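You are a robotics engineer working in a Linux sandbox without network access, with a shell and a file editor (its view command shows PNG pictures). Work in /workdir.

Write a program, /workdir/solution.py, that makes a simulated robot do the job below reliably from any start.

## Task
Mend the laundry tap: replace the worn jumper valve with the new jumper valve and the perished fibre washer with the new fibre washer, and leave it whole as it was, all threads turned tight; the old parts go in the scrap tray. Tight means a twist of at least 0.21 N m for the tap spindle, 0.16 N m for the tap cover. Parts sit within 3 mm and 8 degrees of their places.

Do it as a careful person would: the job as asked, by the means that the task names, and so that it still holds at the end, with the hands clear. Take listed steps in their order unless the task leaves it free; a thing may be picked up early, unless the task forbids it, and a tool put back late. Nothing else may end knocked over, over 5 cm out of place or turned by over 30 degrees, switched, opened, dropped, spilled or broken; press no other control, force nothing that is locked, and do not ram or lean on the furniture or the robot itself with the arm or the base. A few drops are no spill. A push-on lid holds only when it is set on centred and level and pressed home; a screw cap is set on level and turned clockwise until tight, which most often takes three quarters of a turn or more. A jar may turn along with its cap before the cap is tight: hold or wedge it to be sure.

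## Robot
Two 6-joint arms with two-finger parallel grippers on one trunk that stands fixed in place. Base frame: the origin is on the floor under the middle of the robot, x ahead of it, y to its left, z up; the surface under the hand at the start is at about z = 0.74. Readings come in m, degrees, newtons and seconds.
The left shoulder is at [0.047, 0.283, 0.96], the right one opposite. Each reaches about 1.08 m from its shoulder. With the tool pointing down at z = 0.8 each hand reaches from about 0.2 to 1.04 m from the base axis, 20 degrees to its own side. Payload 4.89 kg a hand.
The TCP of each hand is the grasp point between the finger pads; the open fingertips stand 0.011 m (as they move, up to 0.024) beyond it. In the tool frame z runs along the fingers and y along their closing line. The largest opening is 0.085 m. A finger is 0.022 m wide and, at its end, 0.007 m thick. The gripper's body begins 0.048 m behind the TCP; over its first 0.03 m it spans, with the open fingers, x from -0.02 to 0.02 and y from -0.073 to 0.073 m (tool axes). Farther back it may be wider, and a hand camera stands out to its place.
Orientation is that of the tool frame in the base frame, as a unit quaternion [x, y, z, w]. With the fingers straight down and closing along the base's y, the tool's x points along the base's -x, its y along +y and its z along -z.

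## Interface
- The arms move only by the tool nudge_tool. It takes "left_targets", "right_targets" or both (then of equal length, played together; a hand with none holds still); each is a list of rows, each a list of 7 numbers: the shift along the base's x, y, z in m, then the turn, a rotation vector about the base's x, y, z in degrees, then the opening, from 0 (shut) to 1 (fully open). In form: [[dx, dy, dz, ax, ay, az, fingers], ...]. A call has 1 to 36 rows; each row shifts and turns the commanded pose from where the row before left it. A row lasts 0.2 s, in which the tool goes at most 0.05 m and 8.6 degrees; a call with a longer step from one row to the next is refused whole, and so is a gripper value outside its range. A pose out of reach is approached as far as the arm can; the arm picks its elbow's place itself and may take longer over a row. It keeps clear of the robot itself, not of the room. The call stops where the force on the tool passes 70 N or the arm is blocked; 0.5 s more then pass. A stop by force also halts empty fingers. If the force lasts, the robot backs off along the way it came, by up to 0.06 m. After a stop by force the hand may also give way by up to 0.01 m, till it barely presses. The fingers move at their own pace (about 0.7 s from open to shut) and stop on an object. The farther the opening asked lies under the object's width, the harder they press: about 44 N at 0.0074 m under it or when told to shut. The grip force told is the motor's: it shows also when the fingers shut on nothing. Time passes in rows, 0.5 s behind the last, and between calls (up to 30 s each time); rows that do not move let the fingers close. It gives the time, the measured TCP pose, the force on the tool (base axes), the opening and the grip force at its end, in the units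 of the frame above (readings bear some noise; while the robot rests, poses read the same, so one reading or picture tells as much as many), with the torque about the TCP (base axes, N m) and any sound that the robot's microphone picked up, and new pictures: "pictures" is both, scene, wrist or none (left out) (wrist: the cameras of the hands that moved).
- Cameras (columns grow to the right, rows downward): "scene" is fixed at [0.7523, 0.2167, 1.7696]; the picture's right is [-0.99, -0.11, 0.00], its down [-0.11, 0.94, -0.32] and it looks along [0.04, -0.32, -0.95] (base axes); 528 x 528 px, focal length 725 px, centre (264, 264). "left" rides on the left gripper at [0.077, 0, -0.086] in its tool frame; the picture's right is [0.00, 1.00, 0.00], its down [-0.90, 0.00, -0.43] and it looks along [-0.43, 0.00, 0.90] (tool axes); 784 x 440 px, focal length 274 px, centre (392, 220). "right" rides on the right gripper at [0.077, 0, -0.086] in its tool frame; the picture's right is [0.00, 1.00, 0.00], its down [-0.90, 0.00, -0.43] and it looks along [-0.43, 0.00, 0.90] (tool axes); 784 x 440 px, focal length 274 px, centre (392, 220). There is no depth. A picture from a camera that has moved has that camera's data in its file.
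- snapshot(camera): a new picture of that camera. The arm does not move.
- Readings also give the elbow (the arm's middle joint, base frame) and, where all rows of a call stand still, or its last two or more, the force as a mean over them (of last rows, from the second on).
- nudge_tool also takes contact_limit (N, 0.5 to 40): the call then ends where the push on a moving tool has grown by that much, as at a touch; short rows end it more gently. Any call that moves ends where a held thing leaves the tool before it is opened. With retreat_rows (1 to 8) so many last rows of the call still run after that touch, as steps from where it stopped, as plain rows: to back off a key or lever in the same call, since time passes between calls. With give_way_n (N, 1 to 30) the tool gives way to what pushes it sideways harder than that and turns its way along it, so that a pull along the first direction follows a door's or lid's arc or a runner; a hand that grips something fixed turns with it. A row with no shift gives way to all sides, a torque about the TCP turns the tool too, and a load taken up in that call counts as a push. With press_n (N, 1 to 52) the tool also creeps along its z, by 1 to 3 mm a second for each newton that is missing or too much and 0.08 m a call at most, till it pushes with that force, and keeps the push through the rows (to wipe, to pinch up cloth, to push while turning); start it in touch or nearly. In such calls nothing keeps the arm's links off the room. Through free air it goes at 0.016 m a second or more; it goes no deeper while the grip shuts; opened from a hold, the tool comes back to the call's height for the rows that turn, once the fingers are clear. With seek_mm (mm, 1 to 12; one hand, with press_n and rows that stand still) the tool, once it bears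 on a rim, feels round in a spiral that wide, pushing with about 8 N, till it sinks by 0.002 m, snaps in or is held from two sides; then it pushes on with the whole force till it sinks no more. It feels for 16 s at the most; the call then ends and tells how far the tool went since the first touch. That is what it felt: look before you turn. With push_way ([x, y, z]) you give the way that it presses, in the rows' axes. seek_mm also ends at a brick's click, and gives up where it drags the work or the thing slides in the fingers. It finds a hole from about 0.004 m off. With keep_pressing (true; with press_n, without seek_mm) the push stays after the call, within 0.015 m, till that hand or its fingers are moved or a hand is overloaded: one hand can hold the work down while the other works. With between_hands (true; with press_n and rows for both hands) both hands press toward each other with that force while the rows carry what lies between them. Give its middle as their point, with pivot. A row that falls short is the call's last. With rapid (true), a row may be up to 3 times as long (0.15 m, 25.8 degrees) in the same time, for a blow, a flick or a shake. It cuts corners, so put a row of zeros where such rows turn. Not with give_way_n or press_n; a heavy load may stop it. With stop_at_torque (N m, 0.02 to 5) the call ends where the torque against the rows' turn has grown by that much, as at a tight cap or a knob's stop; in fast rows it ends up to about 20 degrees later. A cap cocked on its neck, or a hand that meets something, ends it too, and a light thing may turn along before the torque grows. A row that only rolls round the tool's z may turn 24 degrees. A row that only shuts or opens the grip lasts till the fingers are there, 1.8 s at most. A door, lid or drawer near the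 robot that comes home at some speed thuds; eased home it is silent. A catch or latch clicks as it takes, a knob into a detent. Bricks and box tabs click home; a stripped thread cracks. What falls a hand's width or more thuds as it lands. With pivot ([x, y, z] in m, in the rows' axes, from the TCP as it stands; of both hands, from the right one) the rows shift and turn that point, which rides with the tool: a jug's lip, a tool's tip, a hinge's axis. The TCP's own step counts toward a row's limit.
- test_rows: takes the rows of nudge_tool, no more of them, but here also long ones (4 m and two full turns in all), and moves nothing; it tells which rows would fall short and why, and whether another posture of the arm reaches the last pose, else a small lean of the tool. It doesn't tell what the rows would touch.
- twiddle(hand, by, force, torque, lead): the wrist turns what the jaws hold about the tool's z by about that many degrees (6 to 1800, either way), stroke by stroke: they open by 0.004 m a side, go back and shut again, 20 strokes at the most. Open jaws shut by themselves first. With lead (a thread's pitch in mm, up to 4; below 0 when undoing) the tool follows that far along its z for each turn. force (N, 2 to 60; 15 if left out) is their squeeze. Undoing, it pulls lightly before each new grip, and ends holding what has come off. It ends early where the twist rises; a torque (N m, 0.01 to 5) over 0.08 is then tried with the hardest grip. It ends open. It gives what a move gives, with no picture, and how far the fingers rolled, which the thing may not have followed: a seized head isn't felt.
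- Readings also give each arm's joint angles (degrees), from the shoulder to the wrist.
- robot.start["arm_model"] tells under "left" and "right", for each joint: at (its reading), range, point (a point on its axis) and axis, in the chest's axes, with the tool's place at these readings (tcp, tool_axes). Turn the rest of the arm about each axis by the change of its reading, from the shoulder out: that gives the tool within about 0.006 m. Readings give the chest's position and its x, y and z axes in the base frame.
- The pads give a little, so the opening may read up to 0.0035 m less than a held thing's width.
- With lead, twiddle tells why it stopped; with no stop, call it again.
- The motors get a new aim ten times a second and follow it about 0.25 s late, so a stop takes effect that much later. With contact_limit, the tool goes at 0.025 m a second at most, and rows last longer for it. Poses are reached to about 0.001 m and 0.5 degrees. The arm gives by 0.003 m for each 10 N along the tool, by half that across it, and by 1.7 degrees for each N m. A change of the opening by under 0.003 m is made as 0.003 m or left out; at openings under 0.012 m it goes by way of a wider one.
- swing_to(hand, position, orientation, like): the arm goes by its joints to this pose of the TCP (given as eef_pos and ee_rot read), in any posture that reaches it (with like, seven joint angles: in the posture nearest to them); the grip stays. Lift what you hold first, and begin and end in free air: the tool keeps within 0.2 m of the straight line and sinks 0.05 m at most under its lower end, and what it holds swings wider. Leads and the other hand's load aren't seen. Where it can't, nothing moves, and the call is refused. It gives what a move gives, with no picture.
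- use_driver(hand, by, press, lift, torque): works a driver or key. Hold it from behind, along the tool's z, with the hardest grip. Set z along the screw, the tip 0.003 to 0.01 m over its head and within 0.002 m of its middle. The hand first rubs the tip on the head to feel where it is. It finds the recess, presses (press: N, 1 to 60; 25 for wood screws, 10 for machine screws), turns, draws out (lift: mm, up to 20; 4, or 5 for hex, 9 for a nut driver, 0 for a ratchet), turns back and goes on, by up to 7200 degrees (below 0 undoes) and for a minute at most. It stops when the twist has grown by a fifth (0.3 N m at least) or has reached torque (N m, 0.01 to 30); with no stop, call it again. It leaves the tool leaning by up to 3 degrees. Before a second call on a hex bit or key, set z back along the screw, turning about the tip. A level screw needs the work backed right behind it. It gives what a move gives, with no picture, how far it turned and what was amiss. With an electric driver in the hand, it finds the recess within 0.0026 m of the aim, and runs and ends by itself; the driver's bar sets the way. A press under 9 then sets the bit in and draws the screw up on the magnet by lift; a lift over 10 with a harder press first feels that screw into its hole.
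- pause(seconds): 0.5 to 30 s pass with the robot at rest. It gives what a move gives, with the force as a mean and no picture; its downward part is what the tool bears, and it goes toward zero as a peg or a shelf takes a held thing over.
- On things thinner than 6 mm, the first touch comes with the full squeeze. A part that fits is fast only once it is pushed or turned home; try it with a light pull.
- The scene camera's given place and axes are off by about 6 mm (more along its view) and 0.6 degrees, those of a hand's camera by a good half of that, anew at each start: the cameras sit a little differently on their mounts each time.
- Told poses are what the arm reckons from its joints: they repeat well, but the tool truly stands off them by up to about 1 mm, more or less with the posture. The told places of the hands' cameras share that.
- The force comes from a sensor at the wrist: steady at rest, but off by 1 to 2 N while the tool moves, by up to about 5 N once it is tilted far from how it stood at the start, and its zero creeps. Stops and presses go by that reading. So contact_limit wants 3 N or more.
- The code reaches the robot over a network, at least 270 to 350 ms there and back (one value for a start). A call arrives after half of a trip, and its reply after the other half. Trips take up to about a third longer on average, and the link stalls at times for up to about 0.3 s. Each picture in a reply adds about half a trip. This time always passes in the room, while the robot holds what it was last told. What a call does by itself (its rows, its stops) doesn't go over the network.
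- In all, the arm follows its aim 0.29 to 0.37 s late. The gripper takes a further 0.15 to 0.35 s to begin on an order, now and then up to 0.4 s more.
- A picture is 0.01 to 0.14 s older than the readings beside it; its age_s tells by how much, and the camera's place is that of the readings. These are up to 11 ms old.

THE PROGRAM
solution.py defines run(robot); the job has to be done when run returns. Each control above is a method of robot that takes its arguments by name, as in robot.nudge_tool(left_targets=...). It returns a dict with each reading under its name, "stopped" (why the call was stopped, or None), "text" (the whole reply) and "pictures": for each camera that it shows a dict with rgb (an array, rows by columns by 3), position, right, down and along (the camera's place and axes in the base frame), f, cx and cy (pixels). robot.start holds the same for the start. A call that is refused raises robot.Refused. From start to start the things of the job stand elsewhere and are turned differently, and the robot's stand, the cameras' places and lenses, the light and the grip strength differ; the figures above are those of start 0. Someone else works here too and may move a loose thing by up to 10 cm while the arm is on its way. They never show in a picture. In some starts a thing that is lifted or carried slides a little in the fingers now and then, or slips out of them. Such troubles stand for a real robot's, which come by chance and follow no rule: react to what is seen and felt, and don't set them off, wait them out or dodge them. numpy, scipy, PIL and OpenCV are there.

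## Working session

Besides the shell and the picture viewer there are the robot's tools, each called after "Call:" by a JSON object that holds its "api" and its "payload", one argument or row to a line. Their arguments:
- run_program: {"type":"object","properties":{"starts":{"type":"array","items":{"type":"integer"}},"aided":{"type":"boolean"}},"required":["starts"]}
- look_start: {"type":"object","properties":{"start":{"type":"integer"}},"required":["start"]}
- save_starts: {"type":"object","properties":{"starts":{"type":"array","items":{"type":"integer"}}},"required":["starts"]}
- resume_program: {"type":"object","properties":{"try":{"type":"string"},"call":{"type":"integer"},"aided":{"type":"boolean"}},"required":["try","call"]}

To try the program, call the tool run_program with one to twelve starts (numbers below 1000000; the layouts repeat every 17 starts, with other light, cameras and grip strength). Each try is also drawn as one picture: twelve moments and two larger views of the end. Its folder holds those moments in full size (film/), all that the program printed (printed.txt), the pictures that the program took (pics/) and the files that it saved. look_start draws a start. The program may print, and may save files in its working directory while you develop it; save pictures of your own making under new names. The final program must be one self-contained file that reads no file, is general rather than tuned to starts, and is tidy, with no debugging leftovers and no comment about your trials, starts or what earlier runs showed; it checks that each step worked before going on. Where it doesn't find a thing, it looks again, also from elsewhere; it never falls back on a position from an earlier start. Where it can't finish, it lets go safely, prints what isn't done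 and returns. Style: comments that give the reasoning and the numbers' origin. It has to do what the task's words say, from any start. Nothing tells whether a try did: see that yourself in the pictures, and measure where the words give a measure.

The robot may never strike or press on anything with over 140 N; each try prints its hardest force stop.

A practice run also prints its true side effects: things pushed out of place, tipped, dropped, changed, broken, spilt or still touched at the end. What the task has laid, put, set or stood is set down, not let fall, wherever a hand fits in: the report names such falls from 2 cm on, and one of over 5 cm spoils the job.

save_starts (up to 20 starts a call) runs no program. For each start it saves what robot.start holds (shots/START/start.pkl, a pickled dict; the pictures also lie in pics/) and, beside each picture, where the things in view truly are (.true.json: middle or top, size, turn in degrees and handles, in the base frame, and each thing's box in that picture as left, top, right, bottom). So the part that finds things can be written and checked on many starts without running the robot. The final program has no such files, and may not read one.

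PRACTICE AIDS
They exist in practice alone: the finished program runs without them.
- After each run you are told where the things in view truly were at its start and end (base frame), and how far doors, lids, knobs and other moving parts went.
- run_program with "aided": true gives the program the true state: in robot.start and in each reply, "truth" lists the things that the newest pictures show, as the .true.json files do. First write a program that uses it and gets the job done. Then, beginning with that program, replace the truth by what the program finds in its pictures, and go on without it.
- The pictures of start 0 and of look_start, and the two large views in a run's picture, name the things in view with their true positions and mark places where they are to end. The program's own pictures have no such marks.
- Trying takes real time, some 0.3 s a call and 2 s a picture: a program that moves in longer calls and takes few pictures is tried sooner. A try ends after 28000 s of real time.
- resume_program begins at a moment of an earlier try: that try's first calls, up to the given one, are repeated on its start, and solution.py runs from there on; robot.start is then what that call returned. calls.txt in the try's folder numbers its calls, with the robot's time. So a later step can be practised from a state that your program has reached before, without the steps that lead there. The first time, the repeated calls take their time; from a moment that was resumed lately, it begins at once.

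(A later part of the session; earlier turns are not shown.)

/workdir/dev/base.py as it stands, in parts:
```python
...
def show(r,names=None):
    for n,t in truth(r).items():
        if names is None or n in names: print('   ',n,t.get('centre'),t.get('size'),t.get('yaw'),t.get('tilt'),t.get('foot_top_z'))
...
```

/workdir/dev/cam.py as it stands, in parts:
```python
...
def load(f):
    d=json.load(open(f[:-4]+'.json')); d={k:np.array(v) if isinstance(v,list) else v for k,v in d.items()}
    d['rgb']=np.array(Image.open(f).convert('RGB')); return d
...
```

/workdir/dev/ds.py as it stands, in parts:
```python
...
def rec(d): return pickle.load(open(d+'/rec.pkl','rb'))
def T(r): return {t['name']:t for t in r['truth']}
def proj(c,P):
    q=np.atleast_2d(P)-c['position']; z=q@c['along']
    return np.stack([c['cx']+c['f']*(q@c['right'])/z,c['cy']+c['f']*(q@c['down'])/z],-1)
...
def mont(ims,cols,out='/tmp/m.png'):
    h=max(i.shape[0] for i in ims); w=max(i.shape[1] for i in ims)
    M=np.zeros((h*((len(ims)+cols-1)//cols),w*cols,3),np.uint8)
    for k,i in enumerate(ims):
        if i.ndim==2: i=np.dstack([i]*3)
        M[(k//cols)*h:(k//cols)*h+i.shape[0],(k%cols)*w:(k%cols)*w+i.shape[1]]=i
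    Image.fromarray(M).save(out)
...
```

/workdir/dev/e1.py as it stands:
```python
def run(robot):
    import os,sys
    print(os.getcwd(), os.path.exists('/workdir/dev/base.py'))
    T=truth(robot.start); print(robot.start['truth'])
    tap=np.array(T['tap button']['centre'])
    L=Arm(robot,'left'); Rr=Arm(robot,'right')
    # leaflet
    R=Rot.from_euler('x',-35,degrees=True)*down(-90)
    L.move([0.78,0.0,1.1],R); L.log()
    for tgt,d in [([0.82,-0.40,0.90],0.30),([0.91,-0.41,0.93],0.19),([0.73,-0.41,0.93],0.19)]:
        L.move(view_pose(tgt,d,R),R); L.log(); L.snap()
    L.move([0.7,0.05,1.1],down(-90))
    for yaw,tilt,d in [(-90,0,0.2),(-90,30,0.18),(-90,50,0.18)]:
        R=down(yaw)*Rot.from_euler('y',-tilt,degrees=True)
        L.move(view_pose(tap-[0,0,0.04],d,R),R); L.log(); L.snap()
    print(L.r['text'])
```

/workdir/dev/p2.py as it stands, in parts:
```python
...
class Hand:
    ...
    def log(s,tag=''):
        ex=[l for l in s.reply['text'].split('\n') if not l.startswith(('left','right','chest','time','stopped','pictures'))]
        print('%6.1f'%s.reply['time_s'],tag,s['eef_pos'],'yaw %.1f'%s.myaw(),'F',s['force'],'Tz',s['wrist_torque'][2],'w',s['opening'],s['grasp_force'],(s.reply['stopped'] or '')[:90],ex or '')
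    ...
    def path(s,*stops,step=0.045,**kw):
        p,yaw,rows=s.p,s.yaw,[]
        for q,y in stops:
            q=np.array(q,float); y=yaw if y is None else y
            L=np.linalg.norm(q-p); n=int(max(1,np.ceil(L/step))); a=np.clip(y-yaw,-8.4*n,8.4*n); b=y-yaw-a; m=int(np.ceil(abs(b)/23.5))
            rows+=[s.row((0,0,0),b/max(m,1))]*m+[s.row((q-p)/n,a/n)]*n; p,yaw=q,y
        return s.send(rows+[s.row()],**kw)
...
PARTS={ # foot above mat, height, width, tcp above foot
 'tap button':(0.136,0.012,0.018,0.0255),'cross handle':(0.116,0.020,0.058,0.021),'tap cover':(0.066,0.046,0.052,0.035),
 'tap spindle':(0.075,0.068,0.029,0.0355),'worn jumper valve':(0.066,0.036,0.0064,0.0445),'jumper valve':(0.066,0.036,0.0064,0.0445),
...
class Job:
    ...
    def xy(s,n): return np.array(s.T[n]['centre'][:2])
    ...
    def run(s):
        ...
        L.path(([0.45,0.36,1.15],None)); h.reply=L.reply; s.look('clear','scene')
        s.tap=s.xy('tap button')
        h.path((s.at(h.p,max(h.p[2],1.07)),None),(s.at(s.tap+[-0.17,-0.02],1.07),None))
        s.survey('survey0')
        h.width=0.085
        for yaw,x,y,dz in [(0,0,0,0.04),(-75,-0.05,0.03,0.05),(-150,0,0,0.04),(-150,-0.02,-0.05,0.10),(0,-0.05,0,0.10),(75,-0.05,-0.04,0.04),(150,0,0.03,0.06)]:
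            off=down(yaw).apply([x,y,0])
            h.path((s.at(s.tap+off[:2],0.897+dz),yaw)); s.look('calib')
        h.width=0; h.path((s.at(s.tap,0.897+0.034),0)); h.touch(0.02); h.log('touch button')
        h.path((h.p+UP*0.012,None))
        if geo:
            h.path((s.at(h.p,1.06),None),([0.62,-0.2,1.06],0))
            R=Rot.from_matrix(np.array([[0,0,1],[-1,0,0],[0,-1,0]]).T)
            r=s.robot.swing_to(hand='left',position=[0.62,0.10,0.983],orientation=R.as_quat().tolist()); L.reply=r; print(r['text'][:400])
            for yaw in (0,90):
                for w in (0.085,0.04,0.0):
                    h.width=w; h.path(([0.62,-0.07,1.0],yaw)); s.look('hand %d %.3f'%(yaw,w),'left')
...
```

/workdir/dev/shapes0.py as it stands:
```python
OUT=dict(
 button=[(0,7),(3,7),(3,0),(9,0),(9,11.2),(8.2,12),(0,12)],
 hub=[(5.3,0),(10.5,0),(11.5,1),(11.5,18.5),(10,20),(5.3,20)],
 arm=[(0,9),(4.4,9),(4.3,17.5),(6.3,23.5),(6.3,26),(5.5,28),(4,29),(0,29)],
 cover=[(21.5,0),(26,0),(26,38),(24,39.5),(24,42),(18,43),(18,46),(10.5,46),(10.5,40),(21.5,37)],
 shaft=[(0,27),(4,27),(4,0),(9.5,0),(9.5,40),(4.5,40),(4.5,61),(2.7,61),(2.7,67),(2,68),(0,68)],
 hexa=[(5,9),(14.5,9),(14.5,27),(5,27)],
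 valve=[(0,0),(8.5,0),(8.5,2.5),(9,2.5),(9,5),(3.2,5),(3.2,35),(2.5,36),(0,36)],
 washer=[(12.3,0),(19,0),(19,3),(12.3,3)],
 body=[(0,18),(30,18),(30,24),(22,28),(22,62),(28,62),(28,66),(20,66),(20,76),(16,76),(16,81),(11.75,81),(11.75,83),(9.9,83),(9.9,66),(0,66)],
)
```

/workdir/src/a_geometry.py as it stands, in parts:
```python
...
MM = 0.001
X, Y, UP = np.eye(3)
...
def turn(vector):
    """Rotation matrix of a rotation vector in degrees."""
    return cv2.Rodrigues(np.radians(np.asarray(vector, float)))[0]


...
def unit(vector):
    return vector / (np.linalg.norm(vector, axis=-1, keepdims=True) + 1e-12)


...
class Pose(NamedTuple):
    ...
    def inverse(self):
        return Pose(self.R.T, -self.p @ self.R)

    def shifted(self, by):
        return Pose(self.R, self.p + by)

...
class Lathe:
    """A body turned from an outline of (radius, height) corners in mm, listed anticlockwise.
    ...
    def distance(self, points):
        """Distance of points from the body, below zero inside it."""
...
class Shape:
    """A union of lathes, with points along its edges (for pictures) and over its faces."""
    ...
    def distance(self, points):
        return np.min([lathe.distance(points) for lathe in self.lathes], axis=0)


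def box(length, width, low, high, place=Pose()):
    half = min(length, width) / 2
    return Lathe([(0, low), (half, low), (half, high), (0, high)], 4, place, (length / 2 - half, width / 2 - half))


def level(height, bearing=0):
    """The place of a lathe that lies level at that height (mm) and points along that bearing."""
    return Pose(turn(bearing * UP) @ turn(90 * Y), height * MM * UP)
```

View /tmp/m.png

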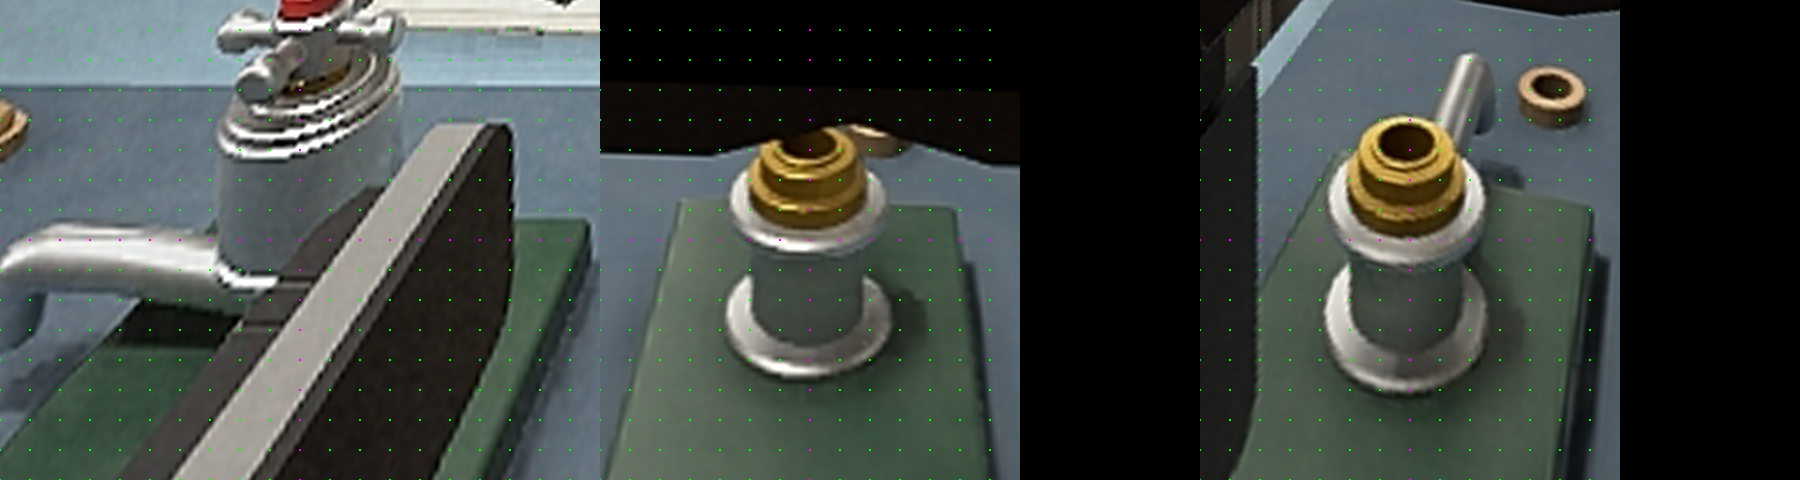

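```bash
cd /workdir && cat > src/c_vision.py <<'EOF'


# ---------------------------------------------------------------- pictures

def tip_reach(opening):
    """How far the fingertips stand beyond the TCP (felt on the board at these openings)."""
    return float(np.interp(opening / MM, [0, 18, 29, 38, 52, 58, 70, 85],
                           [24.3, 24, 23.5, 22.5, 20.5, 19, 16, 11])) * MM


def finger_blocks(opening):
    """Pad, finger and links of both fingers, each as the 8 corners of a block in tool axes."""
    half, tip = opening / 2 / MM, tip_reach(opening) / MM
    # Two cross-sections each, as (half width in x, inner y, outer y, z), from side views of a gripper.
    blocks = [((11, half, half + 7.5, tip), (11, half, half + 7.5, tip - 38)),
              ((8, half + 7, half + 12, tip - 6), (8, half + 7, half + 15, tip - 38)),
              ((13, half, half + 16, tip - 38), (14, half, half + 30, tip - 54)),
              ((20, half, half + 30, tip - 54), (20, 5, 66 + half / 5, -80))]
    return np.array([[(sx * x, side * y, z) for x, inner, outer, z in block
                      for sx, y in ((-1, inner), (1, inner), (1, outer), (-1, outer))]
                     for block in blocks for side in (-1, 1)]) * MM


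class Picture:
    """A camera picture with its pose, its edges and the part that the fingers leave free."""

    def __init__(self, data, mount=Pose(), tool=None, opening=0.0):
        self.rgb = data["rgb"]
        self.size = np.array(self.rgb.shape[1::-1])
        self.f, self.centre = data["f"], np.array([data["cx"], data["cy"]]) - 0.5
        self.told = Pose(np.column_stack([data[k] for k in ("right", "down", "along")]), np.array(data["position"]))
        self.tool, self.opening = tool, opening
        self.remount(mount)
        smooth = cv2.GaussianBlur(self.rgb.astype(np.float32), (0, 0), 0.6)
        # Edges count relative to the brightness around them, so that shade doesn't weaken them.
        shade = cv2.GaussianBlur(smooth.mean(2), (0, 0), 3)[..., None] + 20
        self.slope = [cv2.Scharr(smooth, cv2.CV_32F, *d) / (32 * shade) for d in ((1, 0), (0, 1))]
        self.log = np.log(smooth + 6)

    def remount(self, mount):
        self.camera = self.told @ mount
        self.free = np.ones(self.rgb.shape[:2], np.uint8)
        if self.tool is not None:
            for block in finger_blocks(self.opening):
                cv2.fillConvexPoly(self.free, cv2.convexHull(self.project(self.tool(block)).astype(np.int32)), 0)
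            self.free[-45:] = 0         # the gripper's body
            self.free = cv2.erode(self.free, np.ones((5, 5), np.uint8))

    def pixels(self, points):
        """Where points that are given in the camera's axes fall."""
        return self.centre + self.f * points[..., :2] / np.maximum(points[..., 2:], 0.02)

    def project(self, points):
        return self.pixels(self.camera.inverse()(points))

    def on_level(self, pixels, z):
        """The points at height z that these pixels show."""
        rays = np.insert((pixels - self.centre) / self.f, 2, 1, axis=-1) @ self.camera.R.T
        return self.camera.p + rays * (z - self.camera.p[2]) / rays[..., 2:]

    def read(self, image, pixels):
        """The values of a map of this picture at these pixels; zero beyond its border."""
        spots = np.asarray(pixels, np.float32)
        flat = spots.reshape(-1, 2)
        rows = np.resize(flat, (len(flat) // 1024 + 1, 1024, 2))
        values = cv2.remap(image, rows, None, cv2.INTER_LINEAR)
        return values.reshape(-1, *image.shape[2:])[:len(flat)].reshape(spots.shape[:-1] + image.shape[2:])

    def shows(self, points):
        """Which points lie in the picture and not behind a finger."""
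        pixels = self.project(points)
        seen = self.read(self.free, pixels) > 0
        if self.tool is not None:       # the camera looks in between the pads
            inside = abs(self.tool.inverse()(points) - [0, 0, 0.01]) < [0.04, self.opening / 2 - 0.5 * MM, 0.05]
            seen |= inside.all(-1)
        return seen & (abs(pixels - self.size / 2) < self.size / 2 - 6).all(-1)


SIGHT_STEPS = np.cumsum(np.linspace(0.8, 6, 36)) * MM      # fine near a point, for thin walls


def in_sight(picture, points, bodies):
    """Which points the camera sees, past these (shape, pose) bodies."""
    seen = picture.shows(points)
    rays = unit(picture.camera.p - points)
    for shape, pose in bodies:
        back = pose.inverse()
        start, way = back(points), rays @ pose.R
        nearest = np.linalg.norm(np.cross(start - shape.middle, way), axis=1)
        test = np.flatnonzero(seen & (nearest < shape.radius))
        if len(test):
            steps = SIGHT_STEPS[SIGHT_STEPS < np.linalg.norm(start[test] - shape.middle, axis=1).max() + shape.radius]
            seen[test] = shape.distance(start[test, None] + steps[:, None] * way[test, None]).min(1) > -0.3 * MM
    return seen


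def outline_points(picture, shape, pose, others=()):
    """The shape's edge points that show: (points, their normals in the picture, pixels each stands for)."""
    facing = np.einsum("ijk,ik->ij", shape.normals, pose.inverse()(picture.camera.p) - shape.points) > 0
    which = np.flatnonzero((facing[:, 0] != facing[:, 1]) | (shape.sharp & facing[:, 0]))
    which = which[in_sight(picture, pose(shape.points[which]), [(shape, pose), *others])]
    points, half = shape.points[which], shape.runs[which] / 2
    run = picture.project(pose(points + half)) - picture.project(pose(points - half))
    return points, unit(run)[:, ::-1] * [1, -1], np.linalg.norm(run, axis=1)


def edges_near(picture, pixels, normals, blur):
    """For each point the offset (pixels, along its normal) of a like edge, and how sure that is (0 to 1)."""
    steps = np.arange(-np.ceil(2 * blur) - 1, np.ceil(2 * blur) + 1.1, 0.5)
    gx, gy = (picture.read(s, pixels[:, None] + steps[:, None] * normals[:, None]) for s in picture.slope)
    nx, ny = normals.T[:, :, None, None]
    across, along = ((gx * nx + gy * ny) ** 2).mean(2), ((gx * ny - gy * nx) ** 2).mean(2)
    size = np.sqrt(across)
    before, here, after = size[:, :-2], size[:, 1:-1], size[:, 2:]
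    peak = (here > before) & (here >= after)
    offset = steps[1:-1] + 0.25 * (after - before) / np.maximum(2 * here - before - after, 1e-6)
    # Grain alone gives slopes of about 0.01; an edge over 30 degrees askew is another thing's.
    sure = np.maximum(across - 3 * along, 0) / (across + along + 0.03 ** 2)
    weight = np.where(peak, sure[:, 1:-1] * np.exp(-0.5 * (offset / blur) ** 2), 0)
    best = np.arange(len(pixels)), weight.argmax(1)
    return np.where(peak[best], offset[best], 0), weight[best]


def align(pictures, shape, placed, spread, others=(), blurs=(3, 2, 1.4, 1, 0.7), remounted=None):
    """Least squares on edges: the figures x for which the shape at placed(x) fits the pictures best.

    `spread` says how far each figure may be expected to stray from zero. With `remounted`,
    x also moves the camera on its mount.
    """
    x, spread = np.zeros(len(spread)), np.array(spread, float)
    for blur in blurs:
        found = []
        for picture in pictures:
            if remounted:
                picture.remount(remounted(x))
            points, normals, lengths = outline_points(picture, shape, placed(x), others)
            if len(points):
                pixels = picture.project(placed(x)(points))
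                offsets, sure = edges_near(picture, pixels, normals, blur)
                found.append((picture, points, normals, pixels + offsets[:, None] * normals, np.sqrt(sure * lengths)))

        def misfit(x):
            pose, rows = placed(x), [x / spread]
            for picture, points, normals, goals, weights in found:
                camera = picture.told @ remounted(x) if remounted else picture.camera
                rows.append(weights * ((picture.pixels((camera.inverse() @ pose)(points)) - goals) * normals).sum(1))
            return np.concatenate(rows)

        now = misfit(x)
        slopes = np.column_stack([(misfit(x + step) - now) * 1000 for step in np.diag(spread / 1000)])
        x = x - spread * np.linalg.lstsq(slopes, now, rcond=None)[0]
    return x
EOF
cat > dev/vt.py <<'EOF'
import sys,time; sys.path.insert(0,'/workdir/dev')
from ds import *
from shapes0 import OUT
exec(open('/workdir/src/a_geometry.py').read()); exec(open('/workdir/src/c_vision.py').read())
def pic(r,mount=Pose()):
    return Picture(r['pic'],mount,Pose(Rotation.from_quat(r['R']).as_matrix(),np.array(r['p'])),r['w'])
def overlay(p,shape,pose,others=(),half=None,out=300,raw=False):
    c=pose(shape.middle); u,v=p.project(c); half=half or int(shape.radius*1.15*p.f/p.camera.inverse()(c)[2])+4; sc=out/2/half
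    M=np.array([[sc,0,-(u-half)*sc],[0,sc,-(v-half)*sc]]); im=cv2.warpAffine(p.rgb,M,(out,out),flags=cv2.INTER_CUBIC)
    if raw: return im
    pts,n,l=outline_points(p,shape,pose,others)
    if len(pts):
        px=p.project(pose(pts)); o,s=edges_near(p,px,n,0.8)
        for q,k in zip(px*sc+M[:,2],s): cv2.circle(im,(int(q[0]*8),int(q[1]*8)),8,(0,255,0) if k>0.35 else (255,0,255),-1,cv2.LINE_AA,3)
    return im
def handle(o=OUT,h=11): return Shape(Lathe(o['hub']),*[Lathe(o['arm'],20,level(h,b)) for b in (0,90,180,270)])
def blobcal(R,ztop):
    from scipy.optimize import least_squares
    P=[pic(r) for r in R if r['tag']=='calib']; xy=T([r for r in R if r['tag']=='calib'][0])['tap button']['centre'][:2]; obs=[]
    for p in P:
        m=((p.log[...,0]-p.log[...,1])>0.6).astype(np.uint8); n,lab,st,cen=cv2.connectedComponentsWithStats(m)
        g=p.project(np.array([*xy,ztop-0.006])); k=min((k for k in range(1,n) if st[k,4]>40),key=lambda k:np.linalg.norm(cen[k]-g))
        M=cv2.moments(cv2.convexHull(cv2.findNonZero((lab==k).astype(np.uint8)))); obs.append([M['m10']/M['m00'],M['m01']/M['m00']])
    def f(x):
        m=Pose(turn(x[:3]),x[3:6]*MM); c=np.array([xy[0]+x[6]*MM,xy[1]+x[7]*MM,ztop-0.006])
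        return np.concatenate([x[:3]/1*0.5,x[3:6]/8*0.5]+[p.pixels((p.told@m).inverse()(c))-o for p,o in zip(P,obs)])
    r=least_squares(f,np.zeros(8)); return r.x,np.sqrt((r.fun[6:]**2).mean()),P,xy
def ztouch(d):
    l=[l for l in open(d+'/log.txt') if 'touch button' in l][0]; return float(l.split('[')[1].split(']')[0].split(',')[2])
EOF
python - <<'EOF'
exec(open('dev/vt.py').read())
for d in sorted(glob.glob('runs/025_*'))[:6]:
    R=rec(d); t=time.time(); x,rms,P,xy=blobcal(R,0.897); print(d[-3:],np.round(x,2),round(rms,2),ztouch(d),round(time.time()-t,2))
m=Pose(turn(x[:3]),x[3:6]*MM); c=np.array([xy[0]+x[6]*MM,xy[1]+x[7]*MM,0.749])
up=lambda z:Pose(np.eye(3),z*MM*UP)
t=time.time()
S=Shape(Lathe(OUT['button'],36,up(136)),Lathe(OUT['hub'],36,up(116)),*[Lathe(OUT['arm'],20,level(127,b)) for b in (0,90,180,270)],Lathe(OUT['cover'],36,up(66)),Lathe(OUT['body']),box(150,110,0,18)); print(time.time()-t,len(S.points))
ims=[]
for p in P[:6]:
    p.remount(m); t=time.time(); ims.append(overlay(p,S,Pose(np.eye(3),c),out=480,half=110)); print(time.time()-t)
mont(ims,3)
mont([(p.rgb*(0.5+0.5*p.free[...,None])+[[[60,0,0]]]*(1-p.free[...,None])).astype(np.uint8) for p in [P[0]]+[pic(r,m) for r in R if r['tag'] in('gripped tap button','gripped cross handle','tap before tap button')]],2,'/tmp/n.png')
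EOF
```

```text
121 [ 0.21 -0.43 -0.42 -0.19  1.67  5.14 -0.79 -1.12] 1.43 0.9213 0.32
122 [ 0.44  0.   -0.14  1.3   4.59 -1.76  1.18 -1.23] 1.49 0.921 0.14
123 [ 0.93 -0.5   0.29  0.35  1.26  2.27  0.62 -1.75] 0.87 0.9213 0.1
125 [ 1.49 -0.36  0.41  0.65  6.22 -2.01  0.51 -2.88] 1.56 0.921 0.12
126 [ -4.14  -1.14  -1.34   2.89 -12.55  -2.73  -0.08  -0.62] 2.17 0.9213 0.1
127 [ 0.65 -0.88  0.16  3.31  0.55 -1.81  0.26 -2.37] 1.31 0.9208 0.1
0.02358865737915039 8744
0.026225566864013672
0.024460554122924805
0.025145292282104492
0.02631688117980957
0.023468494415283203
0.02476668357849121
```

View /tmp/m.png

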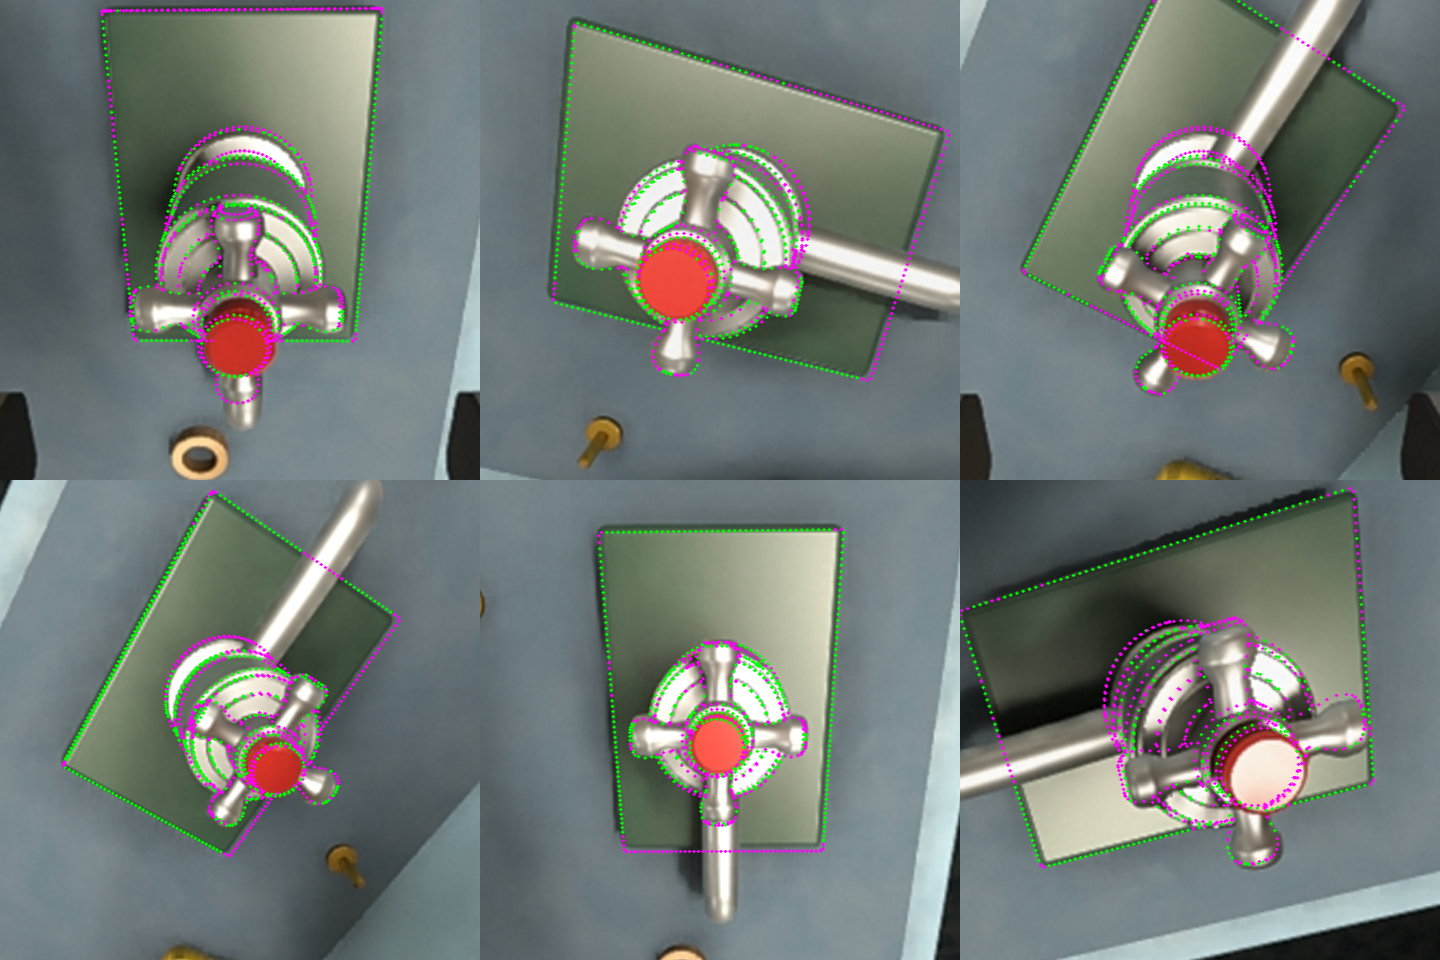

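View /tmp/n.png

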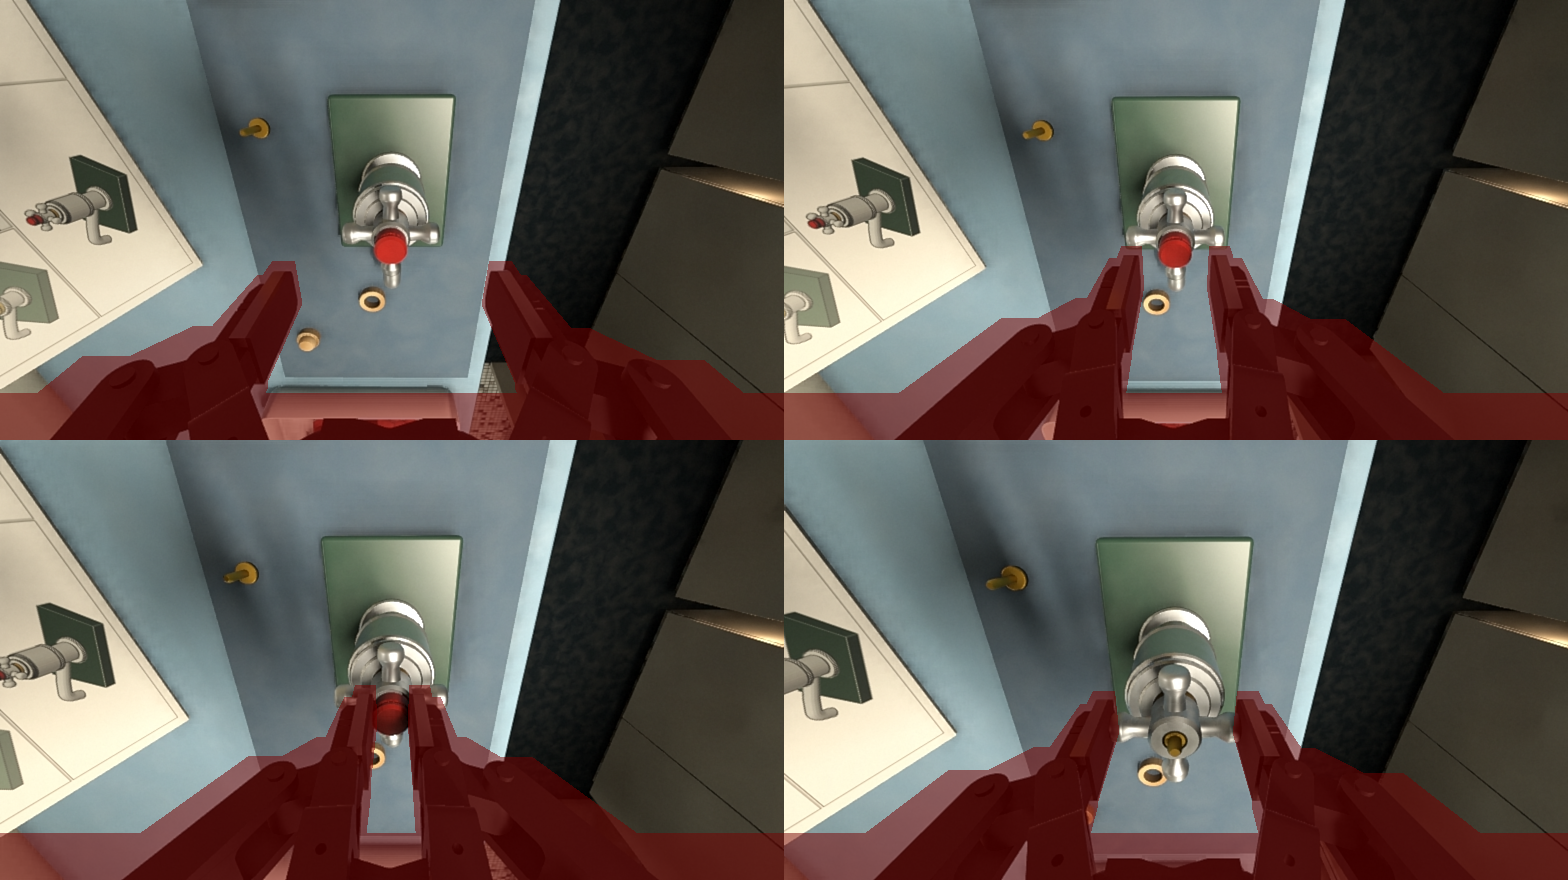

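```bash
cd /workdir && python - <<'EOF'
s=open('src/c_vision.py').read()
s=s.replace("np.linspace(0.8, 6, 36)","np.linspace(0.8, 8, 40)")
s=s.replace("""        self.log = np.log(smooth + 6)
""","""        # For searching: each edge's direction as a complex number of twice its angle, spread a little.
        gx, gy = self.slope
        twice = np.dstack([(gx * gx - gy * gy).mean(2), 2 * (gx * gy).mean(2)])
        twice /= (gx * gx + gy * gy).mean(2)[..., None] + 0.04 ** 2
        self.edges = cv2.GaussianBlur(twice, (0, 0), 1.0).view(np.complex64)[..., 0]
        self.log = np.log(smooth + 6)
""")
s+='''

def slide(image, pixels, weights, reach):
    """Weighted sums of a map over these pixels, for all their even shifts within `reach` pixels."""
    height, width = image.shape
    shifts = np.arange(-reach, reach + 1, 2)
    u, v = (np.clip(np.round(pixels[:, k, None]).astype(int) + shifts, 0, end - 1)
            for k, end in ((0, width), (1, height)))
    return np.tensordot(weights, image[v[:, :, None], u[:, None, :]], 1).real


def edge_scores(picture, shape, pose, reach, others=()):
    """How many pixels of the shape's edges meet like edges in the picture, for each shift of it."""
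    points, normals, lengths = outline_points(picture, shape, pose, others)
    twice = (normals[:, 0] - 1j * normals[:, 1]) ** 2
    # A quarter is taken off, so that a pose doesn't win by showing more edges alone.
    return slide(picture.edges, picture.project(pose(points)), twice * lengths, reach) - 0.25 * lengths.sum()
'''
open('src/c_vision.py','w').write(s)
EOF
cat >> dev/vt.py <<'EOF'
up=lambda z:Pose(np.eye(3),z*MM*UP)
def head(o=OUT,h=11): return [Lathe(o['button'],36,up(136)),Lathe(o['hub'],36,up(116)),*[Lathe(o['arm'],20,level(116+h,b)) for b in (0,90,180,270)]]
def calib(R,z0,HEAD,WHOLE):
    from scipy.optimize import least_squares
    P=[pic(r) for r in R if r['tag']=='calib']; xy=T([r for r in R if r['tag']=='calib'][0])['tap button']['centre'][:2]; obs=[]
    tap=Pose(np.eye(3),np.array([*xy,z0])); c=tap(HEAD.middle)
    for p in P:
        s=edge_scores(p,HEAD,tap,30); v,u=np.unravel_index(s.argmax(),s.shape); obs.append(p.project(c)+2*np.array([u,v])-30)
    mount=lambda x:Pose(turn(x[:3]),x[3:6]*MM)
    def f(x): return np.concatenate([x[:3]/0.5,x[3:6]/5]+[p.pixels((p.told@mount(x)).inverse()(c+[x[6]*MM,x[7]*MM,0]))-o for p,o in zip(P,obs)])
    r=least_squares(f,np.zeros(8),loss='soft_l1'); x0=np.append(r.x,0)
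    placed=lambda x:Pose(turn(x[8]*UP),tap.p+np.append(x0[6:8]+x[6:8],0)*MM)
    x=align(P,WHOLE,placed,[1,1,1,5,5,5,5,5,5],remounted=lambda x:mount(x0+x),blurs=(3,2,2,1.4,1.4,1,1,0.7,0.7))
    for p in P: p.remount(mount(x0+x))
    return x0,x0+x,mount(x0+x),placed(x),P
EOF
python - <<'EOF'
exec(open('dev/vt.py').read())
HEAD=Shape(*head()); W=Shape(*head(),Lathe(OUT['cover'],36,up(66)),box(150,110,0,18))
C={}
for d in sorted(glob.glob('runs/025_*')):
    R=rec(d); t=time.time(); x0,x,m,tap,P=calib(R,0.749,HEAD,W); C[d]=(tuple(m),tuple(tap))
    # per-view residual xy
    res=[align([p],W,lambda x:tap.shifted(np.append(x,0)*MM),[2,2],blurs=(1.4,1,0.7)) for p in P]
    print(d[-3:],np.round(x,2),'d0',np.round(np.abs(x-x0).max(),1),'res',np.round(np.abs(res).max(0),2),round(time.time()-t,2))
pickle.dump(C,open('dev/cal.pkl','wb'))
mont([overlay(p,W,tap,out=480,half=70) for p in P[:6]],3)
EOF
```

```text
121 [ 0.21 -0.2   0.1  -1.03  0.92  6.11 -0.97 -0.07 -0.12] d0 0.3 res [0.22 0.2 ] 1.74
122 [-0.39  0.31  0.    0.3   1.3  -1.96  0.94 -0.22 -0.15] d0 1.2 res [0.24 0.42] 1.64
123 [ 0.13 -0.36  0.17 -0.35 -1.43  1.55  0.32 -1.16 -0.15] d0 0.7 res [0.21 0.37] 1.56
125 [ 0.38 -0.12  0.3  -0.13  2.03 -2.68  0.28 -1.81  0.  ] d0 1.5 res [0.17 0.28] 1.57
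126 [-0.05 -0.16 -0.07 -0.77 -0.02  3.29 -0.26 -1.77  0.05] d0 0.6 res [0.16 0.18] 1.7
127 [ 0.09 -0.17  0.1   0.87 -1.73 -1.01 -0.31 -1.7   0.05] d0 0.8 res [0.21 0.18] 1.71
128 [-0.05 -0.2   0.28 -0.6  -1.02 -1.3  -0.69 -1.19  0.01] d0 0.3 res [0.16 0.28] 1.69
129 [-0.48  0.25 -0.4  -4.38  1.51  6.58 -0.11  1.13  0.26] d0 0.8 res [0.19 0.23] 1.61
130 [ 0.16 -0.09 -0.29 -1.92 -0.27  1.   -1.52  0.41 -0.02] d0 0.9 res [0.1  0.14] 1.64
131 [-0.01 -0.13 -0.06  2.29 -0.83  3.27 -0.26  1.2  -0.03] d0 1.7 res [0.2  0.25] 1.65
132 [-0.39 -0.03 -0.03 -4.35  2.66  4.35 -0.78  0.76 -0.09] d0 1.3 res [0.14 0.33] 1.67
134 [ 0.14 -0.23 -0.03 -0.13 -1.62  1.56 -1.4   0.58 -0.02] d0 1.2 res [0.17 0.34] 1.58
```

View /tmp/m.png

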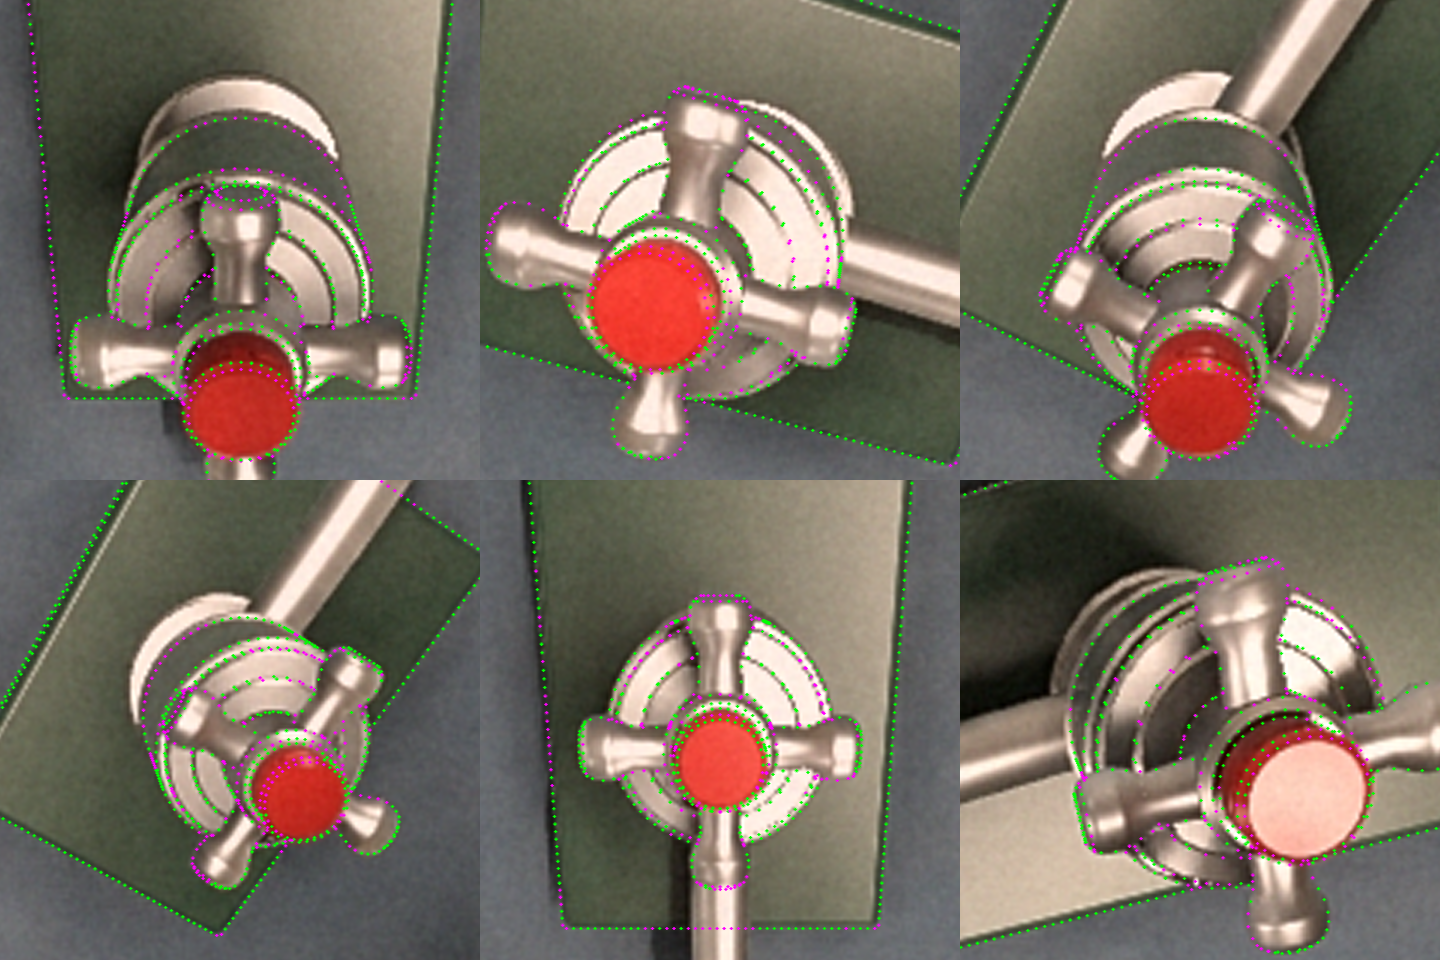

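```bash
cd /workdir && python - <<'EOF'
exec(open('dev/vt.py').read())
C=pickle.load(open('dev/cal.pkl','rb'))
S={'tap button':(Shape(Lathe(OUT['button'])),0.0255),'cross handle':(handle(),0.021),'tap cover':(Shape(Lathe(OUT['cover'])),0.035)}
for d in sorted(glob.glob('runs/025_*')):
    R=rec(d); m,tap=[Pose(*a) for a in C[d]]; tr=T([r for r in R if r['tag']=='calib'][0])['tap button']['centre']
    s=d[-3:]+' tap-truth '+str(np.round((tap.p-tr)[:2]*1000,1))
    for n,(sh,g) in S.items():
        for tag in ('gripped ','held '):
            for r in [r for r in R if r['tag']==tag+n][:1]:
                p=pic(r,m); base=p.tool@Pose(turn(180*Y),g*UP)
                x=align([p],sh,lambda x:base.shifted(x*MM),[3,3,3],blurs=(4,3,2,1.4,1,0.7)); s+=' '+tag[0]+n[4:6]+str(np.round(x,1))
    print(s)
    print('     ',[l.split(' F ')[1].split(' Tz')[0] for l in open(d+'/log.txt') if ' grip ' in l][:3])
EOF
```

```text
121 tap-truth [-1.  -0.1] gbu[ 2.1  0.1 -5.9] hbu[ 1.9  2.7 -6.2] gs [-0.9 -0.  -0.2] hs [-1.2 -0.3 -0.5] gco[-1.7 -0.3 -1.2] hco[ 0.9  1.5 -3. ]
      ['[-0.6, 2.2, -0.4]', '[0.0, 0.3, 0.1]', '[0.0, 0.2, 0.1]']
122 tap-truth [ 0.9 -0.2] gbu[ 0.1 -0.1 -0.2] gs [ 1.3 -0.4 -0.3] gco[ 0.4 -0.4 -1. ]
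      ['[0.0, 0.1, -0.1]', '[0.5, 0.2, -0.1]', '[0.5, -0.8, 0.3]']
123 tap-truth [ 0.3 -1.2] gbu[-0.3 -1.9  0.7] hbu[ 3.4 -3.9 -4.3] gs [ 0.4 -2.  -1.2] hs [-0.2 -1.5  0.5] gco[-0.1 -0.9 -0.7] hco[-2.2 -0.6  2.7]
      ['[0.4, 0.4, 0.0]', '[-0.3, 0.3, 0.2]', '[-1.0, 0.3, 0.1]']
125 tap-truth [ 0.3 -1.8] gbu[-1.6 -1.3  1.5] hbu[ 3.9 -2.2 -5.4] gs [ 1.  -1.5 -0.5] hs [ 0.9 -1.9 -0.5] gco[-0.6 -1.7 -0.7]
      ['[-0.1, -2.9, 0.8]', '[0.2, -0.3, 3.1]', '[-0.5, -0.7, 0.5]']
126 tap-truth [-0.3 -1.8] gbu[-1.5 -1.8 -0.1] hbu[ 1.9 -4.4 -5.6] gs [-0.6 -1.5 -0.3] hs [-0.6 -1.7 -0. ] gco[-0.7 -1.5 -1.3]
      ['[-0.1, -0.8, 0.5]', '[0.1, 0.1, -0.2]', '[-0.3, -0.3, 2.2]']
127 tap-truth [-0.3 -1.7] gbu[ 2.8 -1.6 -4.7] hbu[ 3.  -2.8 -5.8] gs [-0.1 -1.4 -1.2]
      ['[0.4, -2.0, 0.1]', '[0.3, -0.4, 2.7]']
128 tap-truth [-0.7 -1.2] gbu[ 3.3 -1.  -6.7] hbu[ 3.3 -1.5 -5.8] gs [-0.6 -1.2 -0.3] hs [-1.  -0.7 -0.1] gco[-1.3 -1.4 -1.6] hco[-0.8 -1.  -0.3]
      ['[0.0, 0.7, 1.0]', '[-0.6, -0.1, 0.4]', '[-0.2, 0.6, 0.1]']
129 tap-truth [-0.1  1.1] gbu[ 5.1  0.9 -6.7] hbu[ 2.5  4.5 -4.3] gs [ 0.2  0.7 -0.7] hs [-0.2  1.3 -0.7] gco[-0.5  1.  -0.7] hco[-0.7  0.9 -0.4]
      ['[-0.1, -1.2, -0.1]', '[0.1, -0.1, 2.9]', '[0.0, -0.1, 0.7]']
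130 tap-truth [-1.5  0.4] gbu[ 2.  -0.2 -4.7] hbu[ 2.7 -2.  -5.2] gs [-1.3 -0.5 -0.5] hs [-1.  -0.5 -0.4] gco[-0.5  0.3  1. ] hco[-0.3  0.7 -0.2]
      ['[1.2, 3.2, 0.4]', '[0.4, 0.2, 0.1]', '[-0.1, 0.1, 0.3]']
131 tap-truth [-0.3  1.2] gbu[ 3.5  0.9 -4.6] hbu[ 3.4  1.1 -3.6] gs [-1.   1.4  0.1] hs [-1.   0.8  0.7] gco[-0.3  0.7 -0.5] hco[ 0.4  0.8 -0.7]
      ['[-0.4, 1.6, 0.3]', '[-0.3, 0.4, 0.2]', '[0.3, 0.8, -0.2]']
132 tap-truth [-0.8  0.8] gbu[ 3.2  1.6 -5.4] hbu[ 3.3  3.6 -5.6] gs [-0.1  1.  -0.9] hs [-0.1  1.4 -0.9] gco[-1.9  0.4 -1.1] hco[ 0.9  1.  -2.1]
      ['[0.1, -1.9, 0.8]', '[0.7, -0.4, 2.7]', '[0.2, 0.4, 0.0]']
134 tap-truth [-1.4  0.6] gbu[ 1.2  1.  -5. ] hbu[ 1.3  1.  -5.5] gs [-0.7  0.8 -0.7] hs [-1.4  0.6 -0.2] gco[-0.4  0.4 -0.1] hco[ 0.3  1.2 -3.2]
      ['[-0.2, -0.3, 0.0]', '[-0.1, 0.0, -0.1]', '[1.5, 0.2, 0.3]']
```

```bash
cd /workdir && python - <<'EOF'
exec(open('dev/vt.py').read())
for d in ['runs/025_start125','runs/025_start130']:
    R=rec(d)
    for r in [r for r in R if r['tag'] in('calib','held cross handle','heldtilt cross handle','survey0')][4:]:
        p=pic(r); q=p.tool.inverse()@p.told
        print(r['tag'][:8],np.round(q.p*1000,1),np.round(Rotation.from_matrix(q.R).as_rotvec(degrees=True),2),np.round(Rotation.from_matrix(p.tool.R).as_euler('xyz',degrees=True),1))
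EOF
```

```text
survey0 [ 76.1  -1.8 -85.7] [-19.95 -19.93  88.25] [-180.     0.   179.9]
survey0 [ 76.1  -1.3 -85.5] [-19.91 -19.96  88.37] [180.   0. 180.]
survey0 [ 77.9   1.1 -85.3] [-20.11 -19.95  88.33] [180.   0. -30.]
calib [ 76.2  -1.3 -85.5] [-19.94 -19.99  88.34] [-179.9    0.   180. ]
calib [ 75.4   0.5 -85.6] [-19.9  -20.06  88.34] [-1.798e+02  1.000e-01  1.050e+02]
calib [ 76.5   1.8 -85.2] [-20.14 -20.02  88.26] [-1.80e+02  1.00e-01  2.99e+01]
calib [ 76.7   1.3 -85.4] [-20.08 -19.93  88.37] [-179.9    0.2   30. ]
calib [ 76.4  -1.3 -85.6] [-19.9  -20.06  88.28] [ 1.799e+02 -1.000e-01 -1.800e+02]
calib [ 78.1  -1.  -85.5] [-20.   -19.92  88.35] [-1.799e+02 -1.000e-01 -1.050e+02]
calib [ 77.7   0.8 -85.6] [-20.04 -19.83  88.36] [-1.798e+02  1.000e-01 -3.030e+01]
held cro [ 75.5  -1.3 -85.4] [-20.01 -19.97  88.28] [180.    0.  158.7]
heldtilt [ 75.6  -1.  -86.4] [-19.95 -20.13  88.36] [165.2 -27.8 162.6]
survey0 [ 77.9  -0.1 -85.7] [-20.05 -20.01  88.42] [-1.799e+02 -1.000e-01 -1.799e+02]
survey0 [ 77.9   0.2 -85.8] [-19.88 -20.01  88.42] [ 180.     0.  -179.9]
survey0 [ 75.8   0.9 -85.4] [-20.06 -20.08  88.39] [-179.9   -0.3  -29.8]
calib [ 77.8  -0.3 -85.6] [-20.05 -19.89  88.44] [-1.797e+02  1.000e-01 -1.798e+02]
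calib [ 76.9  -1.3 -85.6] [-20.11 -19.97  88.29] [-179.8   -0.   105. ]
calib [ 75.8   0.  -85.7] [-19.98 -20.1   88.37] [-1.799e+02  1.000e-01  3.010e+01]
calib [ 75.8  -0.3 -85.7] [-19.99 -20.07  88.37] [-1.799e+02  1.000e-01  3.010e+01]
calib [ 77.7  -0.5 -86.1] [-19.97 -19.96  88.5 ] [-1.799e+02  1.000e-01 -1.798e+02]
calib [ 77.8   0.9 -85.4] [-20.06 -19.98  88.43] [ 1.799e+02  1.000e-01 -1.051e+02]
calib [ 76.    0.8 -85.8] [-20.06 -20.    88.41] [-179.9    0.   -30.1]
held cro [ 77.6   0.1 -85.7] [-19.98 -20.02  88.39] [-179.8   -0.2 -154.5]
heldtilt [ 78.1   0.1 -85.8] [-19.95 -19.94  88.41] [ 157.9   10.3 -156.4]
```

```bash
cd /workdir && python - <<'EOF'
s=open('src/c_vision.py').read()
s=s.replace("""        self.told = Pose(np.column_stack([data[k] for k in ("right", "down", "along")]), np.array(data["position"]))
""","""        # A hand camera is placed from the TCP: its own told place strays 1 to 2 mm from that reading.
        self.told = Pose(np.column_stack([data[k] for k in ("right", "down", "along")]),
                         np.array(data["position"]) if tool is None else tool.p)
""")
open('src/c_vision.py','w').write(s)
s=open('dev/vt.py').read()
s=s.replace("def pic(r,mount=Pose()):","LEVER=np.array([0,-0.0325,-0.1105])\ndef pic(r,mount=Pose(np.eye(3),LEVER)):")
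s=s.replace("mount=lambda x:Pose(turn(x[:3]),x[3:6]*MM)","mount=lambda x:Pose(turn(x[:3]),LEVER+x[3:6]*MM)")
open('dev/vt.py','w').write(s)
EOF
python - <<'EOF'
exec(open('dev/vt.py').read())
HEAD=Shape(*head()); W=Shape(*head(),Lathe(OUT['cover'],36,up(66)),box(150,110,0,18))
S={'cross handle':(handle(),0.021),'tap cover':(Shape(Lathe(OUT['cover'])),0.035)}
C={}
for d in sorted(glob.glob('runs/025_*')):
    R=rec(d); t=time.time(); x0,x,m,tap,P=calib(R,0.749,HEAD,W); C[d]=(tuple(m),tuple(tap))
    res=[align([p],W,lambda x:tap.shifted(np.append(x,0)*MM),[2,2],blurs=(1.4,1,0.7)) for p in P]
    s=''
    for n,(sh,g) in S.items():
        for tag in ('held ',):
            for r in [r for r in R if r['tag']==tag+n][:1]:
                p=pic(r,m); base=p.tool@Pose(turn(180*Y),g*UP)
                y=align([p],sh,lambda x:base@Pose(np.eye(3),x*MM),[3,3,3],blurs=(2,1.4,1,0.7)); s+=' '+tag[0]+n[4:6]+str(np.round(y,1))
    print(d[-3:],np.round(x,2),'res',np.round(np.abs(res).max(0),2),s)
pickle.dump(C,open('dev/cal.pkl','wb'))
EOF
```

```text
121 [ 0.18 -0.26  0.21 -0.86  0.66  5.96  0.25  0.04 -0.21] res [0.19 0.5 ]  hs [ 0.   0.1 -0.4] hco[ 1.3  0.  -1.9]
122 [-0.35  0.39  0.    0.18  1.39 -1.66 -0.04 -0.26 -0.1 ] res [0.22 0.46] 
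123 [ 0.13 -0.17 -0.39 -0.56 -1.45  1.7   0.38  0.11  0.44] res [0.42 0.19]  hs [ 0.1 -0.7 -1.3] hco[ 0.7  0.1 -0.3]
125 [ 0.37 -0.11  0.18  0.07  1.95 -2.47 -0.28 -0.33  0.16] res [0.07 0.38]  hs [-0.2  0.   0. ]
126 [-0.2  -0.22 -0.04 -0.58 -0.4   2.42 -0.1  -0.32  0.03] res [0.17 0.32]  hs [-1.3  0.   1.3]
127 [ 0.11 -0.16 -0.02  0.82 -1.59 -1.31 -0.1  -0.28  0.16] res [0.29 0.34] 
128 [-0.1  -0.19  0.3  -0.63 -1.08 -1.54  0.06 -0.19 -0.02] res [0.15 0.31]  hs [-0.4 -0.   0.2] hco[-0.   0.2 -0.1]
129 [-0.56  0.1  -0.29 -4.    1.29  6.08  0.44  0.2   0.05] res [0.25 0.31]  hs [ 0.1 -0.2 -0.3] hco[ 0.3  0.1 -0.7]
130 [ 0.1  -0.05 -0.44 -1.91 -0.45  0.97 -0.43  0.75  0.16] res [0.16 0.25]  hs [-0.5  0.1 -0.3] hco[ 1.5  0.  -1.1]
131 [-0.08 -0.16  0.03  2.25 -0.96  2.85 -0.29  0.15 -0.12] res [0.19 0.33]  hs [-1.2 -0.   0.8] hco[-0.1 -0.2 -0.2]
132 [-0.42  0.   -0.05 -4.38  2.49  4.14 -0.07 -0.36 -0.07] res [0.2  0.16]  hs [ 0.2 -0.  -0.5] hco[ 0.3 -0.  -1. ]
134 [ 0.1  -0.28  0.07  0.14 -1.67  1.48  0.06 -0.06 -0.14] res [0.2  0.21]  hs [0.  0.1 0. ] hco[-0.2 -0.  -0.2]
```

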